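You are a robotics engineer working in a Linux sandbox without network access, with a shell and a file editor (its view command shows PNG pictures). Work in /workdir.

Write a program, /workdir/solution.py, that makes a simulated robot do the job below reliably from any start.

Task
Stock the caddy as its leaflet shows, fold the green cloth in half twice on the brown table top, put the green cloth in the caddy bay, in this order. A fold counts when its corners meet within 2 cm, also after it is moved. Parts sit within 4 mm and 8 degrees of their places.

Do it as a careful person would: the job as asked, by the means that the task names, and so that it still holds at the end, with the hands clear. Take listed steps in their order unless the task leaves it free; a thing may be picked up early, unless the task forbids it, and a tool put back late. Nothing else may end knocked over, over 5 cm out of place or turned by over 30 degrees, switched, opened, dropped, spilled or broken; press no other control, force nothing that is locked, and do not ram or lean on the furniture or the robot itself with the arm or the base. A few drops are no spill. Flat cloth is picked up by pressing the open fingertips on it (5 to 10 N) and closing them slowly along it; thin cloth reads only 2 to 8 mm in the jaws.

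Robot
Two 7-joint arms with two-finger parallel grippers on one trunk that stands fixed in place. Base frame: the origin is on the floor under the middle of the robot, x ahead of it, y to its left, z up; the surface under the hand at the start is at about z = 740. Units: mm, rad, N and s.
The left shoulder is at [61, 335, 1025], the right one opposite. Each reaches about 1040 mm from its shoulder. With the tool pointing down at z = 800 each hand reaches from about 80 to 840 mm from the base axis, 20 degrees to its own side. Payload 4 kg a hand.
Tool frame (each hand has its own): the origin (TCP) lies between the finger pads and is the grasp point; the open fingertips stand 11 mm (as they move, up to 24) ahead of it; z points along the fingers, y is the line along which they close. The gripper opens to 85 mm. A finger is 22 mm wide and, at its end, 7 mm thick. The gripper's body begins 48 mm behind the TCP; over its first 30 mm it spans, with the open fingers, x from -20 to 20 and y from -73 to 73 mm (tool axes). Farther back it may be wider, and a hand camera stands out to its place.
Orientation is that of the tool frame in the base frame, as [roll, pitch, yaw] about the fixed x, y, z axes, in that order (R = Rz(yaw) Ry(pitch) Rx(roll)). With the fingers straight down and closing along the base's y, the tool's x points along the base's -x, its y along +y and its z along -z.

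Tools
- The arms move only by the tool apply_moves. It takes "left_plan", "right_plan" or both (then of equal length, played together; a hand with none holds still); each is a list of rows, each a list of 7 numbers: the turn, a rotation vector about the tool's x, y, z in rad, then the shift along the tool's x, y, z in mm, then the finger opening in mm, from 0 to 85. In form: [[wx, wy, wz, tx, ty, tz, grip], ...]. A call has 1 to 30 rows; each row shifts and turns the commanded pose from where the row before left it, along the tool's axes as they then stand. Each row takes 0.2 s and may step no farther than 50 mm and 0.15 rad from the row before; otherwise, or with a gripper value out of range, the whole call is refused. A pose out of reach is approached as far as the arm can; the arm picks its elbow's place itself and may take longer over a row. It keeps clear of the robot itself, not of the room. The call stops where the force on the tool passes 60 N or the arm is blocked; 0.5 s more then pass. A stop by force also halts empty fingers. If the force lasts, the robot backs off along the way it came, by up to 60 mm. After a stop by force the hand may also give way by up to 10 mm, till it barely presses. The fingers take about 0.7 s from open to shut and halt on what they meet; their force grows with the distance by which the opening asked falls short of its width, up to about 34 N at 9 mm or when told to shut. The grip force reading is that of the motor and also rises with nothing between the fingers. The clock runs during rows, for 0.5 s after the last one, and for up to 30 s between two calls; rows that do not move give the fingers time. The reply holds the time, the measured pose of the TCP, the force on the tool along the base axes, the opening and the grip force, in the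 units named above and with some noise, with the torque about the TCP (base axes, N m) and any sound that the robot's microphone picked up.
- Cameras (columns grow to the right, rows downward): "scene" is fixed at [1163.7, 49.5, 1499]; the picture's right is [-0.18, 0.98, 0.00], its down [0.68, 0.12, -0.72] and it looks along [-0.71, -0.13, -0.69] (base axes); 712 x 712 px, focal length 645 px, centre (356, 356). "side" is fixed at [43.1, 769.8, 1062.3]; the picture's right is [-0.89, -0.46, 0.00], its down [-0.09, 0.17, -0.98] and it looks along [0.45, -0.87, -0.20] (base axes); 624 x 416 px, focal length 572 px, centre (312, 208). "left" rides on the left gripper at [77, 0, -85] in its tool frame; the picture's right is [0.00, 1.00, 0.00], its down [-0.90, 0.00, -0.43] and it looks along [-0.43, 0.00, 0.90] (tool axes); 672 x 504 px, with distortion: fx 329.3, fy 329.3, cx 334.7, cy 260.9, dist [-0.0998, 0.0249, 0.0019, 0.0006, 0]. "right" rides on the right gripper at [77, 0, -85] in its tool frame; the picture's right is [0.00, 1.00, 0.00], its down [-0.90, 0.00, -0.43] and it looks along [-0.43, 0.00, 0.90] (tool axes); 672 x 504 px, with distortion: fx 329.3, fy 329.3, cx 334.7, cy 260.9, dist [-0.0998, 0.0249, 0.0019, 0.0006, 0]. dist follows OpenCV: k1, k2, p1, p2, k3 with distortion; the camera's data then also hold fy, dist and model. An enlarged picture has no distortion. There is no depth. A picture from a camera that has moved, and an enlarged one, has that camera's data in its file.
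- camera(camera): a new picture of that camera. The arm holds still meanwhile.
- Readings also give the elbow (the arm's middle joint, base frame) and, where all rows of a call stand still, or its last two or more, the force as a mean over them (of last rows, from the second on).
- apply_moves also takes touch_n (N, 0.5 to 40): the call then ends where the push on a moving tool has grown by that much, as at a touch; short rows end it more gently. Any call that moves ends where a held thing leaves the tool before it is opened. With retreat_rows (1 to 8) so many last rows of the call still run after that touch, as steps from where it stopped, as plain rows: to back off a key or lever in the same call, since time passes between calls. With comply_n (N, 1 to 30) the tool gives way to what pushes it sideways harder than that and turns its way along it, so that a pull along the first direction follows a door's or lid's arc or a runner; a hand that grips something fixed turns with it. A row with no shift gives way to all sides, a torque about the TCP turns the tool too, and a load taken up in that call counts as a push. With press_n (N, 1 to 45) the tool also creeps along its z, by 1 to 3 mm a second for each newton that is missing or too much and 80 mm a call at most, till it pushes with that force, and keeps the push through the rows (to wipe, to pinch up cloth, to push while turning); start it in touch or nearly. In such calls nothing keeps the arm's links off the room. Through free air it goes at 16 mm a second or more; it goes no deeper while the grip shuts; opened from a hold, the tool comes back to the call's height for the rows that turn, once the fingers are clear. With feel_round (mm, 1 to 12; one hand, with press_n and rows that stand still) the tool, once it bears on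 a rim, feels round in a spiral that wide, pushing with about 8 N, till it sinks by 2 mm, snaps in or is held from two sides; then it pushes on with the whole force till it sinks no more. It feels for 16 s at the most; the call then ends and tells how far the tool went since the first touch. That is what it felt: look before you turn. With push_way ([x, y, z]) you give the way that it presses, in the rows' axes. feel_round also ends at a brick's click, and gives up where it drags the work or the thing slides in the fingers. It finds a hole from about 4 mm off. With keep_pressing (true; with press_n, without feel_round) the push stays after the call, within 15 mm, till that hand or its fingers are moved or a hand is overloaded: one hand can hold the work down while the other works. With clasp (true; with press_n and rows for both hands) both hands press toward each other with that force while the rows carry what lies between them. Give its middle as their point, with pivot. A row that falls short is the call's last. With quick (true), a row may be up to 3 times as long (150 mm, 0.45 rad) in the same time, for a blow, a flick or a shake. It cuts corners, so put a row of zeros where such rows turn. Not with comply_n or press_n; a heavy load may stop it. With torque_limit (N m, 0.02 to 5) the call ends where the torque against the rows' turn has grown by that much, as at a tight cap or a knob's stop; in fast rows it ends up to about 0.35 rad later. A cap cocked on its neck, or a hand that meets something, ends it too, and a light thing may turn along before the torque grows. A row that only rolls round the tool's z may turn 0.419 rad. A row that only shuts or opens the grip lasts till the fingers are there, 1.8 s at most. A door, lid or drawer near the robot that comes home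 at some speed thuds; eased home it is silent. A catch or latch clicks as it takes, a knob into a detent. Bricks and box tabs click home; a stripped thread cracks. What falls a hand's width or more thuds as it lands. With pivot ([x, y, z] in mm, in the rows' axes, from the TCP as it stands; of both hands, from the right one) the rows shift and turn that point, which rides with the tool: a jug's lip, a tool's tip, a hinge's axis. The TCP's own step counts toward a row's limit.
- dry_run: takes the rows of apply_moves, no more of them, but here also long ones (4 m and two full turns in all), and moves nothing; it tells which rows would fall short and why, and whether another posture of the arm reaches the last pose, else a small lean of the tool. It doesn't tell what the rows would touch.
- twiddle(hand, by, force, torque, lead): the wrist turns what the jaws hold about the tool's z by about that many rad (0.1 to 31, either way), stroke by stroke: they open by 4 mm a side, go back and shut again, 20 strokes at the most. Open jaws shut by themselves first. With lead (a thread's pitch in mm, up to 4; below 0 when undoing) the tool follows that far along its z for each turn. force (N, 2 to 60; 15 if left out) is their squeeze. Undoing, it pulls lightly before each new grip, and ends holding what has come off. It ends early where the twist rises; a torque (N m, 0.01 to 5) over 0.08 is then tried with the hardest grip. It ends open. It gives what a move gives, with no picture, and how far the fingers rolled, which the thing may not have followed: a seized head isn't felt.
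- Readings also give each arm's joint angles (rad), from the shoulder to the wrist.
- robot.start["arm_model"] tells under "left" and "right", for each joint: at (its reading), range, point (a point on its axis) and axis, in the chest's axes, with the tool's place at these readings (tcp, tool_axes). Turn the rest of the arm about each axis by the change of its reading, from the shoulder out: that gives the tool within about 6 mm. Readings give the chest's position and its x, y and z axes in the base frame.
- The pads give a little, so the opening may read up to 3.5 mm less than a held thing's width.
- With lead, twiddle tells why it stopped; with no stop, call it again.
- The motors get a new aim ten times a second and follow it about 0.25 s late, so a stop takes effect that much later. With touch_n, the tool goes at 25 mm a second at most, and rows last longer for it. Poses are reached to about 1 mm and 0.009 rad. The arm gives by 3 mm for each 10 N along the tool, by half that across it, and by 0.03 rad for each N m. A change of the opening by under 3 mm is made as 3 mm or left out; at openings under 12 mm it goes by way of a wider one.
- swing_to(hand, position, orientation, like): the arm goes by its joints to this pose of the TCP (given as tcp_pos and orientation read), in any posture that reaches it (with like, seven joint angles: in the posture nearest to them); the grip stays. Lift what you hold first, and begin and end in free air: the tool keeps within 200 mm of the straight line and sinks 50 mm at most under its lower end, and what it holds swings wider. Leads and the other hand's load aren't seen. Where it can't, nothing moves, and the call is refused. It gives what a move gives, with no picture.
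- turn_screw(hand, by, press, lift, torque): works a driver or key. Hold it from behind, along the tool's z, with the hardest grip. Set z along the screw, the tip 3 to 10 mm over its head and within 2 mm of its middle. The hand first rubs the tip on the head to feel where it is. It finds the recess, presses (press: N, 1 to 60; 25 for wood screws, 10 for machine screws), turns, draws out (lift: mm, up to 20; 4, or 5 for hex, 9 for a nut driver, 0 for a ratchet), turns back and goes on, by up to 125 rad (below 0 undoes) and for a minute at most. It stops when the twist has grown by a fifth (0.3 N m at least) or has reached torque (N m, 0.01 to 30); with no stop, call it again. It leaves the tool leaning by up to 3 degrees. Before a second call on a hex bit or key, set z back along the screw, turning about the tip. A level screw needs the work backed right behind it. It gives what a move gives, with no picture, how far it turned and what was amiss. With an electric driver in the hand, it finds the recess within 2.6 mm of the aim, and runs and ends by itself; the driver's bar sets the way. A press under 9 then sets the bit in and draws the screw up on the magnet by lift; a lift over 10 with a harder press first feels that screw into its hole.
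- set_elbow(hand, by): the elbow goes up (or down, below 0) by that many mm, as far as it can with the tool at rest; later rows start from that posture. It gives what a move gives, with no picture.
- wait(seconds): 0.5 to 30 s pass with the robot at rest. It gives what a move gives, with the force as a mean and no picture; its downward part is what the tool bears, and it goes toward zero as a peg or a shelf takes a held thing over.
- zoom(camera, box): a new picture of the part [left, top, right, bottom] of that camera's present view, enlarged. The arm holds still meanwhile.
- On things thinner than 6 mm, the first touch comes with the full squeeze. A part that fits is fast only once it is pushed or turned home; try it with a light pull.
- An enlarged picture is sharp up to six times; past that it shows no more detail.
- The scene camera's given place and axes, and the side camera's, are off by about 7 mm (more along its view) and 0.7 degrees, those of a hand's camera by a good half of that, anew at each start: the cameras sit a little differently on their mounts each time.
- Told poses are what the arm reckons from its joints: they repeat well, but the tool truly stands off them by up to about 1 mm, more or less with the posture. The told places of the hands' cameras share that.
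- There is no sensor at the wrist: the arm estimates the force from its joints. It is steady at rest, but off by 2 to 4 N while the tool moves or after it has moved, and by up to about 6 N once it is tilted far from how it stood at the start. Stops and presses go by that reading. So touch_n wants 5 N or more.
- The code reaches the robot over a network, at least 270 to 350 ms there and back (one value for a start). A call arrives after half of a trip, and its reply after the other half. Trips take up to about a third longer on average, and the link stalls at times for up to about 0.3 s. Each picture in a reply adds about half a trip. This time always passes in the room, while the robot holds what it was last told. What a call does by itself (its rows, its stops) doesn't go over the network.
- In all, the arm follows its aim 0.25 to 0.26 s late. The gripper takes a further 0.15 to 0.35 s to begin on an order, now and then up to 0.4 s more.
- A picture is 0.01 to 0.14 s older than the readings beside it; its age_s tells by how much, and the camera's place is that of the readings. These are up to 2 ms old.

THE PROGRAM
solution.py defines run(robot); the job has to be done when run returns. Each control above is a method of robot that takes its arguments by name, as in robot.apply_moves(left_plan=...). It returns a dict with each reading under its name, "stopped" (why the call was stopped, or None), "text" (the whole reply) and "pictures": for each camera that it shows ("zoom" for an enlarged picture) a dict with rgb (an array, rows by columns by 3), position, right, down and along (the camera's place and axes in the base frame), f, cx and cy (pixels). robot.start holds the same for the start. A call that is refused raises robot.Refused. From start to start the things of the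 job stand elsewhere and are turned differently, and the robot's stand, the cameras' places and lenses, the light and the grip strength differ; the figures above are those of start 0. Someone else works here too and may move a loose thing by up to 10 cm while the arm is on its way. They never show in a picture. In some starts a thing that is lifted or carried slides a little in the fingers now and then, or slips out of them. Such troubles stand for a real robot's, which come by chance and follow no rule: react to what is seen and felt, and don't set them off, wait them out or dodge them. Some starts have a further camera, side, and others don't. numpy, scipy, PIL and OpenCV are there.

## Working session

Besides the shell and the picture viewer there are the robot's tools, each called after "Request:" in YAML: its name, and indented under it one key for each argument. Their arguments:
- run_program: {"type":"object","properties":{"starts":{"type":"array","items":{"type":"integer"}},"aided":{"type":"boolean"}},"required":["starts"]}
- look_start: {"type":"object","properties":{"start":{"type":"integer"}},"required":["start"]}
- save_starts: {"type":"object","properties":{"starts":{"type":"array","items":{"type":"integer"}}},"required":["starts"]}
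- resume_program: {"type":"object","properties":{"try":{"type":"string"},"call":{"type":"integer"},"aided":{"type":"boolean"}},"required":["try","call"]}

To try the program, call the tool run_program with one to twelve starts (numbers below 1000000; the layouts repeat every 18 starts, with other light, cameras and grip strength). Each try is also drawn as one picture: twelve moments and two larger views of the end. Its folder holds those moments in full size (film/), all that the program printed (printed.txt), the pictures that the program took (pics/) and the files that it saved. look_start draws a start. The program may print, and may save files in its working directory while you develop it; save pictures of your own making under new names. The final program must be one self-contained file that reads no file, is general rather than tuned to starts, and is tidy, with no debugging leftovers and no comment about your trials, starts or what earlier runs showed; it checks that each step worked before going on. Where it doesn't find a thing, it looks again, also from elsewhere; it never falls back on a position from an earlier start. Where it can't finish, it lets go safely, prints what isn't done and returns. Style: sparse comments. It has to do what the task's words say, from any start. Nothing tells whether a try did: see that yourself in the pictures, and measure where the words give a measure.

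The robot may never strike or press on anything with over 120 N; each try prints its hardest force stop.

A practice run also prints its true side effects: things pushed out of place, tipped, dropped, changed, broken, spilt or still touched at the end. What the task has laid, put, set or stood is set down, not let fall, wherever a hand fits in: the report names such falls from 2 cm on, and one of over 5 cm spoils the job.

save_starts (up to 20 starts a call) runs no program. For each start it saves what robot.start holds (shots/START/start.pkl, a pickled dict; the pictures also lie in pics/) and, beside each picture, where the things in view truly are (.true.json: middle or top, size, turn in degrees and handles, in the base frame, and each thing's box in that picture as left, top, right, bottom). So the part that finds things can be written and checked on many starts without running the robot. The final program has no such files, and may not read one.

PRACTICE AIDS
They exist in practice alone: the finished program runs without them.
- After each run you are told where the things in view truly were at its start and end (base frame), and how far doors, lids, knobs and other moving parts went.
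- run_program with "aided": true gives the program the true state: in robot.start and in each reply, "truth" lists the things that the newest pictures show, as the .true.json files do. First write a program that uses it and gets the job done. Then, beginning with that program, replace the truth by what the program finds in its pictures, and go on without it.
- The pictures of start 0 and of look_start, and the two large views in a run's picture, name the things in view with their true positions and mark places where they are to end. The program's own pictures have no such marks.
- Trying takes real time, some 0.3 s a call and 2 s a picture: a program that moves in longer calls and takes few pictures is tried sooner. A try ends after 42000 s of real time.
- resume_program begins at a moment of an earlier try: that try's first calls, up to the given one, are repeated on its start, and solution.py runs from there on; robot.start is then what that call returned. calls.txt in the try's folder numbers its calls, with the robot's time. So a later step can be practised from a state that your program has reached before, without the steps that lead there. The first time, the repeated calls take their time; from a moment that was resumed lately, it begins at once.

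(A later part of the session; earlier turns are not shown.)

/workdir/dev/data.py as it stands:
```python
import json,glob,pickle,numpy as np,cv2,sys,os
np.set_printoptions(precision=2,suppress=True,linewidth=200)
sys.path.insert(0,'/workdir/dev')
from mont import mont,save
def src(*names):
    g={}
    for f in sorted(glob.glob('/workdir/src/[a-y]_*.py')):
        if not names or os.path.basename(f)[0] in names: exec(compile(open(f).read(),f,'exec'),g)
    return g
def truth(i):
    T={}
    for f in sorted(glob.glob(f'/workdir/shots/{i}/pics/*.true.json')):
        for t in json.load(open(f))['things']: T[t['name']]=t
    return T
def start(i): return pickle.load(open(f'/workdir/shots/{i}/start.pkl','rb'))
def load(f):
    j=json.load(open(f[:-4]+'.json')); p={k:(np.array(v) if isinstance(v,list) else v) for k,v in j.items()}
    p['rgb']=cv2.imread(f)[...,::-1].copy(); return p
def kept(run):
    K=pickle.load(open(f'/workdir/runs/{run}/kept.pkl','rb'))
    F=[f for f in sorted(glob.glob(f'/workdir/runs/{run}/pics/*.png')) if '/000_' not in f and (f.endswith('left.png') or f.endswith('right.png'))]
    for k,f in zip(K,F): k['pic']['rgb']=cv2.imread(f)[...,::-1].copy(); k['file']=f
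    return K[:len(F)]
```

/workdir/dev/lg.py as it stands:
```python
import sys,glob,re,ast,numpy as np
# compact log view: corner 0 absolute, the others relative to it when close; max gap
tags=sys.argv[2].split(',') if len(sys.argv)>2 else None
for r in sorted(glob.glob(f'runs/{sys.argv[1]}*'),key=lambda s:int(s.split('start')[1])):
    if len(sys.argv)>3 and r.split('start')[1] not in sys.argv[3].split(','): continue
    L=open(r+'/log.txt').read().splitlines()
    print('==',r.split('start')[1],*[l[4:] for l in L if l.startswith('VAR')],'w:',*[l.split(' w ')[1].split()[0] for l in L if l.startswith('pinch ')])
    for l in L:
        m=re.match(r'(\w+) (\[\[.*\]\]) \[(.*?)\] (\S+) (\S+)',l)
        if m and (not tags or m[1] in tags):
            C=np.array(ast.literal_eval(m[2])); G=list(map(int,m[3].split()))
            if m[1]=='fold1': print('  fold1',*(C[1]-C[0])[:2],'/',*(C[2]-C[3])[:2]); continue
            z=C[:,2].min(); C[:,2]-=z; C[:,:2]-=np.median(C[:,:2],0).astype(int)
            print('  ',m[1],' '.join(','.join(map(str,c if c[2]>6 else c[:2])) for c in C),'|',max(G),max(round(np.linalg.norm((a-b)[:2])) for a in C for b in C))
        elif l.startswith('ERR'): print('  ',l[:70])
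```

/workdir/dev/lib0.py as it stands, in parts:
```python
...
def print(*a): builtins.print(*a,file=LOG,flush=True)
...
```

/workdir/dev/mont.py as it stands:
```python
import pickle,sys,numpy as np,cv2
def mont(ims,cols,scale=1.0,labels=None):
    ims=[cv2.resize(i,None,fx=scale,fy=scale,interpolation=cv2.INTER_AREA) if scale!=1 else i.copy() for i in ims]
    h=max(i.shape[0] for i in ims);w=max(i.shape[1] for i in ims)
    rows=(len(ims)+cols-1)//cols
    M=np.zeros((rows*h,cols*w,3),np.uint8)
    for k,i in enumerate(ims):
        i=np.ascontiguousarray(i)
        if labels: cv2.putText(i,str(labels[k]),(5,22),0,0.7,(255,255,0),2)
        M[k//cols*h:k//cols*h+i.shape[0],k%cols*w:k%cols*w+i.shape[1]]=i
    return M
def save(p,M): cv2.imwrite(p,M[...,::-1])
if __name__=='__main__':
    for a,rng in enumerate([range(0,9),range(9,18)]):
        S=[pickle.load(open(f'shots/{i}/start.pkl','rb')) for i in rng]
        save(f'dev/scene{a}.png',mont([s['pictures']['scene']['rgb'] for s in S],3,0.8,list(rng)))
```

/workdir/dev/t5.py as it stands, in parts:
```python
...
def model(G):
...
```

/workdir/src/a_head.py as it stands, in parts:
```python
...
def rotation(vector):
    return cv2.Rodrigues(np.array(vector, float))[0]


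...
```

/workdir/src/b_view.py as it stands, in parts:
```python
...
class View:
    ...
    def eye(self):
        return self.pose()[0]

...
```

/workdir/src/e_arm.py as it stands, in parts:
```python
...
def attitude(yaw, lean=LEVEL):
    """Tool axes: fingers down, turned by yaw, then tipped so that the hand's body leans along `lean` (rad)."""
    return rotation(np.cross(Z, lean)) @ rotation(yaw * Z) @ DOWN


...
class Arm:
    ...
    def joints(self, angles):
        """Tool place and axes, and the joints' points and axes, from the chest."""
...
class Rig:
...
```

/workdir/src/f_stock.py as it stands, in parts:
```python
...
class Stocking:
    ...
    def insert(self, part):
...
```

View /workdir/dev/a.png

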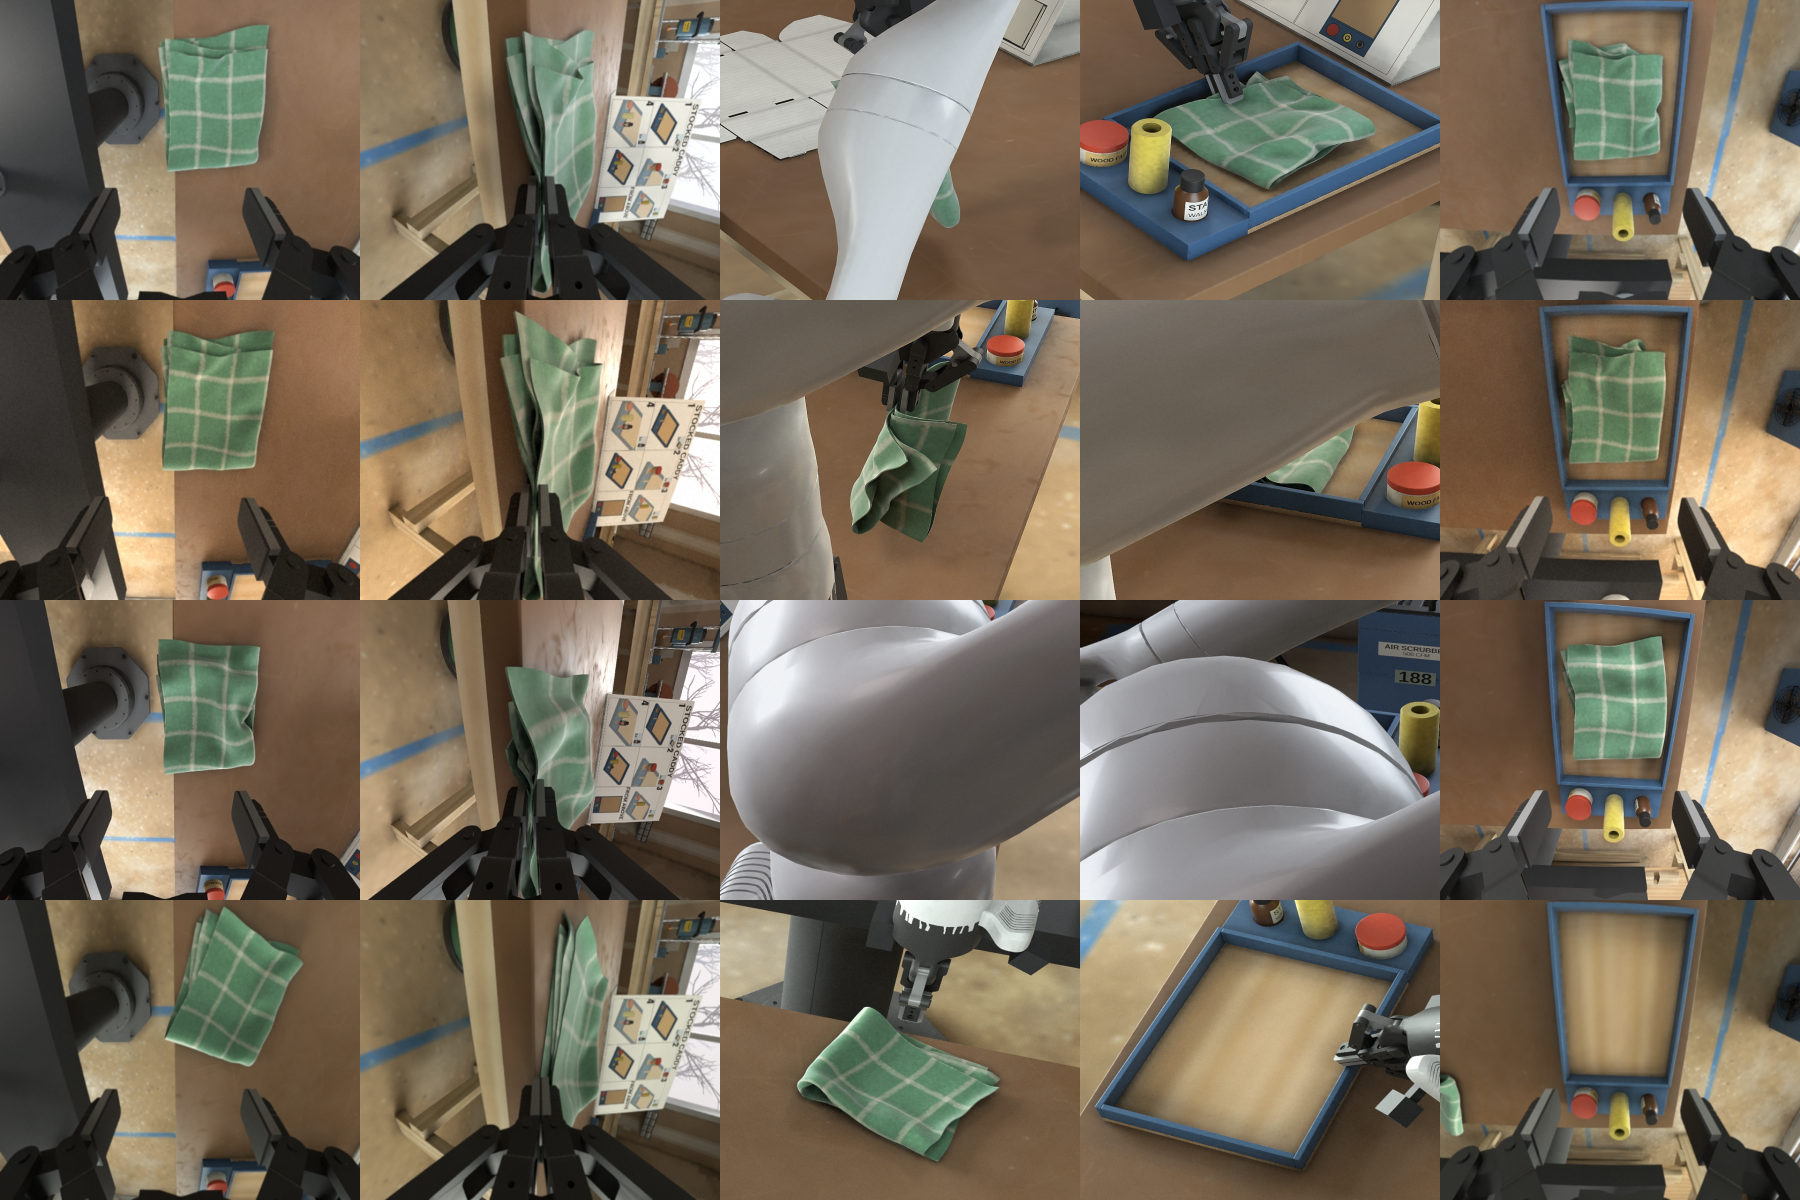

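```bash
cd /workdir
python3 dev/lg.py 017 fold2,S13 | cut -c1-90; python3 dev/lg.py 016 fold2,S13| cut -c1-90;  python3 dev/lg.py 014 | grep -E "==|fold2| S" | cut -c1-90
```

```text
== 108 0 {} (41, 62, 0.04, 0, 10) (22, 40, 0.55, 52, 0) w: 2.8 2.8 7.3 4.9 3.8
   fold2 1,-5,15 0,2,7 1,6 0,-2 | 18 11
   S13 2,0,14 0,0,7 1,4 0,-4 | 15 8
== 109 1 {2: 0.55} (48, 68, 0.04, 0, 10) (22, 40, 0.55, 52, 0) w: 2.8 6.0 4.4 4.4 6.8
   fold2 -10,-2,15 4,1 -1,11 2,-1 | 22 16
   S13 -20,15,10 8,-6 -1,6 2,-6 | 35 35
== 110 2 {} (56, 76, 0.04, 0, 10) (22, 40, 0.55, 52, 0) w: 3.1 2.4 7.3 9.1 8.8
   fold2 -2,-24,20 -1,2,14 2,8 1,-1 | 37 32
   S13 -1,6,13 0,-2 1,2 0,-7 | 18 13
== 112 4 {1: 0.75} (41, 62, 0.04, 0, 10) (30, 48, 0.55, 52, 0) w: 2.9 2.9 8.4 5.2 7.2
   fold2 0,-5,15 0,0,7 1,8 1,0 | 19 13
   S13 4,2,10 -1,-1 0,7 0,-1 | 11 8
== 113 5 {} (48, 68, 0.04, 0, 10) (30, 48, 0.55, 52, 0) w: 2.3 2.3 6.1 3.4 4.2
   fold2 3,-31,19 -2,5,23 1,4 0,-4 | 39 36
   S13 0,17,9 0,5 1,-5 1,-14 | 32 31
== 114 6 {2: 0.65} (56, 76, 0.04, 0, 10) (30, 48, 0.55, 52, 0) w: 2.4 2.8 3.1 3.5 5.6
   fold2 8,-42,21 1,4 -1,6 0,-4 | 53 49
   S13 6,-3,16 2,3,7 -2,4 -1,-6 | 18 11
== 116 8 {} (41, 62, 0.04, 0, 10) (22, 40, 0.55, 52, 1) w: 2.7 2.3 6.3 4.4 3.6
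   fold2 -1,-3,14 -4,4,9 1,5 1,-3 | 15 9
   S13 -1,-3,13 -4,3,8 1,4 1,-4 | 14 9
== 117 9 {1: 0.55} (48, 68, 0.04, 0, 10) (22, 40, 0.55, 52, 1) w: 2.9 2.9 11.6 2.9 0.0
   fold2 56,-138 -5,-25 1,32 0,25 | 179 179
   S13 75,-84 -7,13,14 1,4 0,-4 | 128 127
== 119 11 {} (56, 76, 0.04, 0, 10) (22, 40, 0.55, 52, 1) w: 2.4 2.4 7.6 4.8 2.0
   fold2 3,-33,19 -1,1 0,7 0,-1 | 44 40
   S13 8,-8 1,2 0,6 0,-2 | 17 16
== 121 13 {0: 0.75} (41, 62, 0.04, 0, 10) (30, 48, 0.55, 52, 1) w: 2.3 2.1 6.9 7.6 9.9
   fold2 0,-4,14 -4,3,7 2,6 1,-3 | 17 10
   S13 -1,5,10 -3,-2 2,2 1,-7 | 16 12
== 122 14 {} (48, 68, 0.04, 0, 10) (30, 48, 0.55, 52, 1) w: 2.0 2.3 7.9 3.6 6.5
   fold2 -1,-15,11 -8,2,8 1,6 1,-2 | 23 21
   S13 -3,7,11 -5,-1 3,2 3,-7 | 19 15
== 123 15 {2: 0.65} (56, 76, 0.04, 0, 10) (30, 48, 0.55, 52, 1) w: 2.5 2.8 7.6 6.4 6.7
   fold2 -1,-18,18 -1,1 2,7 2,-1 | 30 25
   S13 0,0,11 -2,1 1,7 1,-1 | 12 8
== 90 0 {0: 0.35} e36 (18, 36, 0.08, 0, 1) w: 2.8 2.5 2.5 1.7 2.0 3.1 7.3
   fold2 3,-4,20 4,3 -3,7 -3,-2 | 23 13
   S13 2,12,13 8,-2 -2,2 -2,-6 | 23 18
== 92 2 {1: 0.35, 2: 0.5} e36 (20, 40, 0.3, -12, 0) w: 2.2 2.2 3.7 7.8 2.2 3.3 4.1
   fold2 4,-93,26 -10,-1,16 2,4 -2,2 | 100 97
   S13 13,-47,17 -11,-2,16 2,4 -2,2 | 54 52
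== 93 3 {2: 0.62} e36 (18, 36, 0.08, -25, 0) w: 2.7 2.3 4.3 2.3 2.7 0.0
   fold2 40,-181 -2,-168,8 2,171 -1,168 | 354 354
   S13 40,-181 -2,-168,8 2,171 -1,168 | 354 354
   ERR Mishap('the cloth is not where it was') Traceback (most recent cal
== 94 4 {2: 0.35} e42 (18, 36, 0.08, -25, 1) w: 2.4 2.8 4.4 9.2
   ERR Failed('the stain bottle could not be seated') Traceback (most rec
   ERR Mishap('the left hand fell short of a pose') Traceback (most recen
== 95 5 {0: 0.74, 1: 0.35} e36 (20, 40, 0.3, 0, 1) w: 2.3 2.3 4.0 2.9 4.0 3.6 4.8
   fold2 -26,11,22 -9,-33,8 12,4 10,-4 | 49 47
   S13 -22,30 2,11 1,-10 -1,-18 | 52 52
== 96 6 {0: 0.5, 1: 0.62} e42 (20, 40, 0.3, 0, 0) w: 2.7 1.9 6.8
   ERR Failed('the roller sleeve could not be seated') Traceback (most re
   ERR Mishap('the left hand fell short of a pose') Traceback (most recen
== 98 8 {1: 0.5} e36 (18, 36, 0.08, -12, 1) w: 2.1 2.1 8.0 3.8 8.0
   ERR Mishap('the left hand fell short of a pose') Traceback (most recen
== 99 9 {2: 0.74, 0: 0.35} e42 (20, 40, 0.3, -25, 1) w: 2.5 2.9 6.8 4.3
   ERR Failed('the stain bottle was not found') Traceback (most recent ca
   ERR Mishap('the left hand fell short of a pose') Traceback (most recen
== 100 10 {2: 0.5, 0: 0.62} e36 (20, 40, 0.3, -25, 0) w: 3.2 2.9 6.1 3.5
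   ERR Failed('the stain bottle was not found') Traceback (most recent ca
   ERR Mishap('the left hand fell short of a pose') Traceback (most recen
== 101 11 {0: 0.62} e42 (18, 36, 0.08, 0, 0) w: 2.4 2.8 2.4 3.1 3.5
   ERR Mishap('the left hand fell short of a pose') Traceback (most recen
== 104 14 {1: 0.74} e42 (18, 36, 0.08, -12, 0) w: 2.3 2.3 3.2 3.7 2.8 2.8 2.8
   fold2 -1,-19,21 3,1,9 1,4 -2,0 | 30 23
   S13 5,-12,16 2,1,8 -1,4 -4,0 | 23 17
== 106 16 {1: 0.62, 2: 0.74} e42 (20, 40, 0.3, -12, 1) w: 2.1 2.7 4.0 6.1 2.3 4.0 3.1
   ERR Failed('the stain bottle could not be seated') Traceback (most rec
   fold2 -7,-1,21 2,7 1,1 -1,-6 | 22 13
   S13 -5,2,30 6,5 1,-2 -1,-10 | 33 17
== 54 0 0 ts (22, 40, 0.5, 0, 0) w: 2.9 2.9 6.8 3.9
   fold2 -3,-2,14 -5,2 3,6 3,-2 | 16 10
== 55 1 None ts (25, 42, 0.08, 0, 0) w: 2.8 7.2 3.5 4.8
   fold2 -4,-11,19 -8,6,12 4,2 5,-2 | 24 17
== 56 2 1 ss (25, 42, 0.08, 25, 0) w: 2.9 2.9 6.1 6.8
   fold2 0,-1,15 -3,5,9 1,1 0,-7 | 16 12
== 57 3 None ss (25, 42, 0.08, 0, 0) w: 3.2 2.3 7.1 4.8
   fold2 0,-17,26 -4,4,8 0,5 1,-4 | 33 22
== 58 4 2 ww (25, 42, 0.08, 0, 1) w: 2.3 2.9 8.8 6.8
   fold2 67,-170 -6,1 1,8 0,-1 | 190 190
== 59 5 None ww (25, 42, 0.08, 0, 0) w: 2.4 2.4 8.0 4.4
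   fold2 -1,-4,17 -2,6,7 2,4 2,-5 | 18 12
== 60 6 0 ww (18, 36, 0.08, 0, 1) w: 2.4 2.4 5.6 8.4
   fold2 -1,-1,13 -4,3,8 2,2 3,-7 | 15 12
== 62 8 1 ts (18, 36, 0.08, 0, 0) w: 2.7 2.7 6.6 6.6
   fold2 0,-2,13 -3,2,7 1,3 1,-6 | 14 9
== 64 10 2 ss (22, 40, 0.5, 0, 0) w: 2.1 2.4 5.7 3.9
   fold2 -2,-1,15 -2,3,8 3,2 4,-7 | 17 12
== 65 11 2 ww (25, 42, 0.08, 25, 0) w: 2.3 2.3 7.6 8.7
   fold2 -1,-6,22 -2,6,9 2,5 1,-4 | 24 12
== 68 14 None ss (18, 36, 0.08, 0, 0) w: 2.1 2.8 3.9 6.4
   fold2 -8,1,14 2,0,7 0,4 0,-6 | 18 11
== 70 16 1 ts (25, 42, 0.08, 0, 1) w: 3.2 2.7 8.4 11.1
   fold2 1,-3,14 -3,4,8 2,3 0,-6 | 14 10
```

```bash
cd /workdir; grep -h -E "^(fold1|plan|strip)" runs/020_start1{26,34,39}/log.txt | cut -c1-150; cat > dev/t32.py <<'E'
import sys; sys.path.insert(0,'dev')
from data import *
g=src(); globals().update(g)
class Rb: pass
r=Rb(); r.start=start(0); rig=Rig(r); R=rig.right; print(np.array(R.model['range']).T)
def ik(arm,q,p,A):
    q=np.array(q,float)
    for _ in range(200):
        tcp,tool,points,axes=arm.joints(q)
        miss=np.r_[(p-arm.chest-tcp)/300,Rotation.from_matrix(A@tool.T).as_rotvec()]
        J=np.r_[np.cross(axes,tcp-points).T/300,axes.T]*[1,1,.3,1,1,1,1]
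        s=J.T@np.linalg.solve(J@J.T+1e-3*np.eye(6),miss); q+=s*[1,1,.3,1,1,1,1]/max(1,abs(s).max()/.2)
    return q,np.linalg.norm(miss),points[3]+arm.chest,points[5]+arm.chest
F0=rotation(-np.pi/2*Y)@attitude(-np.pi/2)
for front,yc in ((330,-20),(330,135),(430,140)):
    q=[1.5,1.2,-.1,1.8,1.5,1.2,-1.4]; print(front,yc)
    for th in np.linspace(0,np.pi,7):
        A=rotation(-.15*Z)@rotation(.45*Y)@rotation(-th*X)@rotation(-.3*Z)@F0
        tip=np.array([front+25,yc,750])+rotation(-.15*Z)@[0,-155*np.cos(th),140*np.sin(th)]
        q,m,el,w=ik(R,q,tip-24*A[:,2],A); print('  %.0f'%np.degrees(th),q,round(m,3),el.round(),w.round())
E
python3 dev/t32.py
```

```text
plan 0.0 [543.8  40.9   0. ]
fold1 [[407, -157, 743], [412, -149, 741], [407, 216, 741], [405, 209, 742]] [ 10   7 366 365 373 358] 755.0 0.53 t 283.0 wall 1578
strip 54330 [  0.7  -0.5 151.9  15.5 149.9  10.1  -0.3  -3.4]
plan 0.0 [542.4  17.2   0. ]
fold1 [[405, -181, 743], [410, -173, 741], [408, 192, 741], [405, 185, 742]] [ 10   8 366 365 373 358] 755.0 0.53 t 149.7 wall 992
strip 54531 [  0.    1.7 151.6  15.3 149.5  11.8  -1.2  -1.6]
plan 0.0 [592.7  -5.8   0. ]
fold1 [[457, -206, 743], [465, -199, 741], [457, 166, 741], [455, 160, 742]] [ 11   6 366 365 372 359] 755.0 0.53 t 176.1 wall 1106
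strip 54312 [  0.1   1.4 151.2  16.9 148.8  13.4  -2.2  -1.2]
[[-3.05 -2.2  -3.05  0.03 -3.05 -2.04 -3.05]
 [ 3.05  2.2   3.05  2.53  3.05  2.04  3.05]]
330 -20
  0 [ 1.47  1.18 -0.11  2.26  1.28  1.13 -1.77] 0.0 [ 105.   56. 1187.] [ 63. -33. 888.]
  30 [ 1.53  1.09 -0.12  2.26  1.19  1.3  -1.19] 0.0 [  81.   43. 1219.] [ 43. -22. 914.]
  60 [ 1.56  1.03 -0.13  2.2   1.23  1.46 -0.59] 0.0 [  70.   30. 1244.] [ 30.   1. 933.]
  90 [ 1.55  1.   -0.13  2.12  1.37  1.54 -0.  ] 0.0 [  71.   25. 1251.] [ 29.  29. 940.]
  120 [ 1.52  1.03 -0.14  2.03  1.54  1.5   0.56] 0.0 [  82.   29. 1243.] [ 39.  56. 933.]
  150 [ 1.48  1.08 -0.14  1.95  1.7   1.39  1.08] 0.0 [ 100.   39. 1224.] [ 57.  75. 914.]
  180 [ 1.42  1.15 -0.13  1.91  1.8   1.24  1.55] 0.0 [ 122.   48. 1199.] [ 80.  79. 889.]
330 135
  0 [ 1.49  1.16 -0.11  1.77  1.09  1.33 -1.27] 0.0 [  98.   54. 1193.] [ 63. 122. 889.]
  30 [ 1.53  1.11 -0.12  1.75  1.12  1.5  -0.74] 0.0 [  82.   46. 1214.] [ 43. 133. 914.]
  60 [ 1.55  1.08 -0.13  1.68  1.23  1.62 -0.16] 0.0 [  74.   41. 1223.] [ 30. 156. 933.]
  90 [ 1.55  1.1  -0.13  1.58  1.39  1.62  0.44] 0.0 [  73.   44. 1218.] [ 29. 184. 940.]
  120 [ 1.53  1.14 -0.13  1.47  1.52  1.52  1.01] 0.0 [  80.   52. 1201.] [ 39. 211. 933.]
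  150 [ 1.5   1.2  -0.14  1.38  1.6   1.36  1.54] 0.0 [  94.   61. 1177.] [ 57. 230. 914.]
  180 [ 1.46  1.26 -0.14  1.33  1.61  1.19  2.04] 0.0 [ 111.   68. 1154.] [ 80. 234. 889.]
430 140
  0 [ 1.29  1.17 -0.09  1.71  1.26  1.29 -1.18] 0.0 [ 174.   40. 1190.] [163. 127. 889.]
  30 [ 1.33  1.11 -0.1   1.71  1.3   1.45 -0.66] 0.0 [ 155.   35. 1211.] [143. 138. 914.]
  60 [ 1.37  1.09 -0.1   1.65  1.4   1.53 -0.09] 0.0 [ 141.   34. 1220.] [130. 161. 933.]
  90 [ 1.38  1.1  -0.1   1.55  1.54  1.52  0.5 ] 0.0 [ 137.   38. 1215.] [129. 189. 940.]
  120 [ 1.37  1.15 -0.1   1.43  1.65  1.4   1.06] 0.0 [ 141.   45. 1197.] [139. 216. 933.]
  150 [ 1.35  1.22 -0.1   1.32  1.71  1.24  1.59] 0.0 [ 153.   54. 1171.] [157. 235. 914.]
  180 [ 1.31  1.28 -0.1   1.26  1.7   1.07  2.11] 0.0 [ 169.   58. 1146.] [180. 239. 889.]
```

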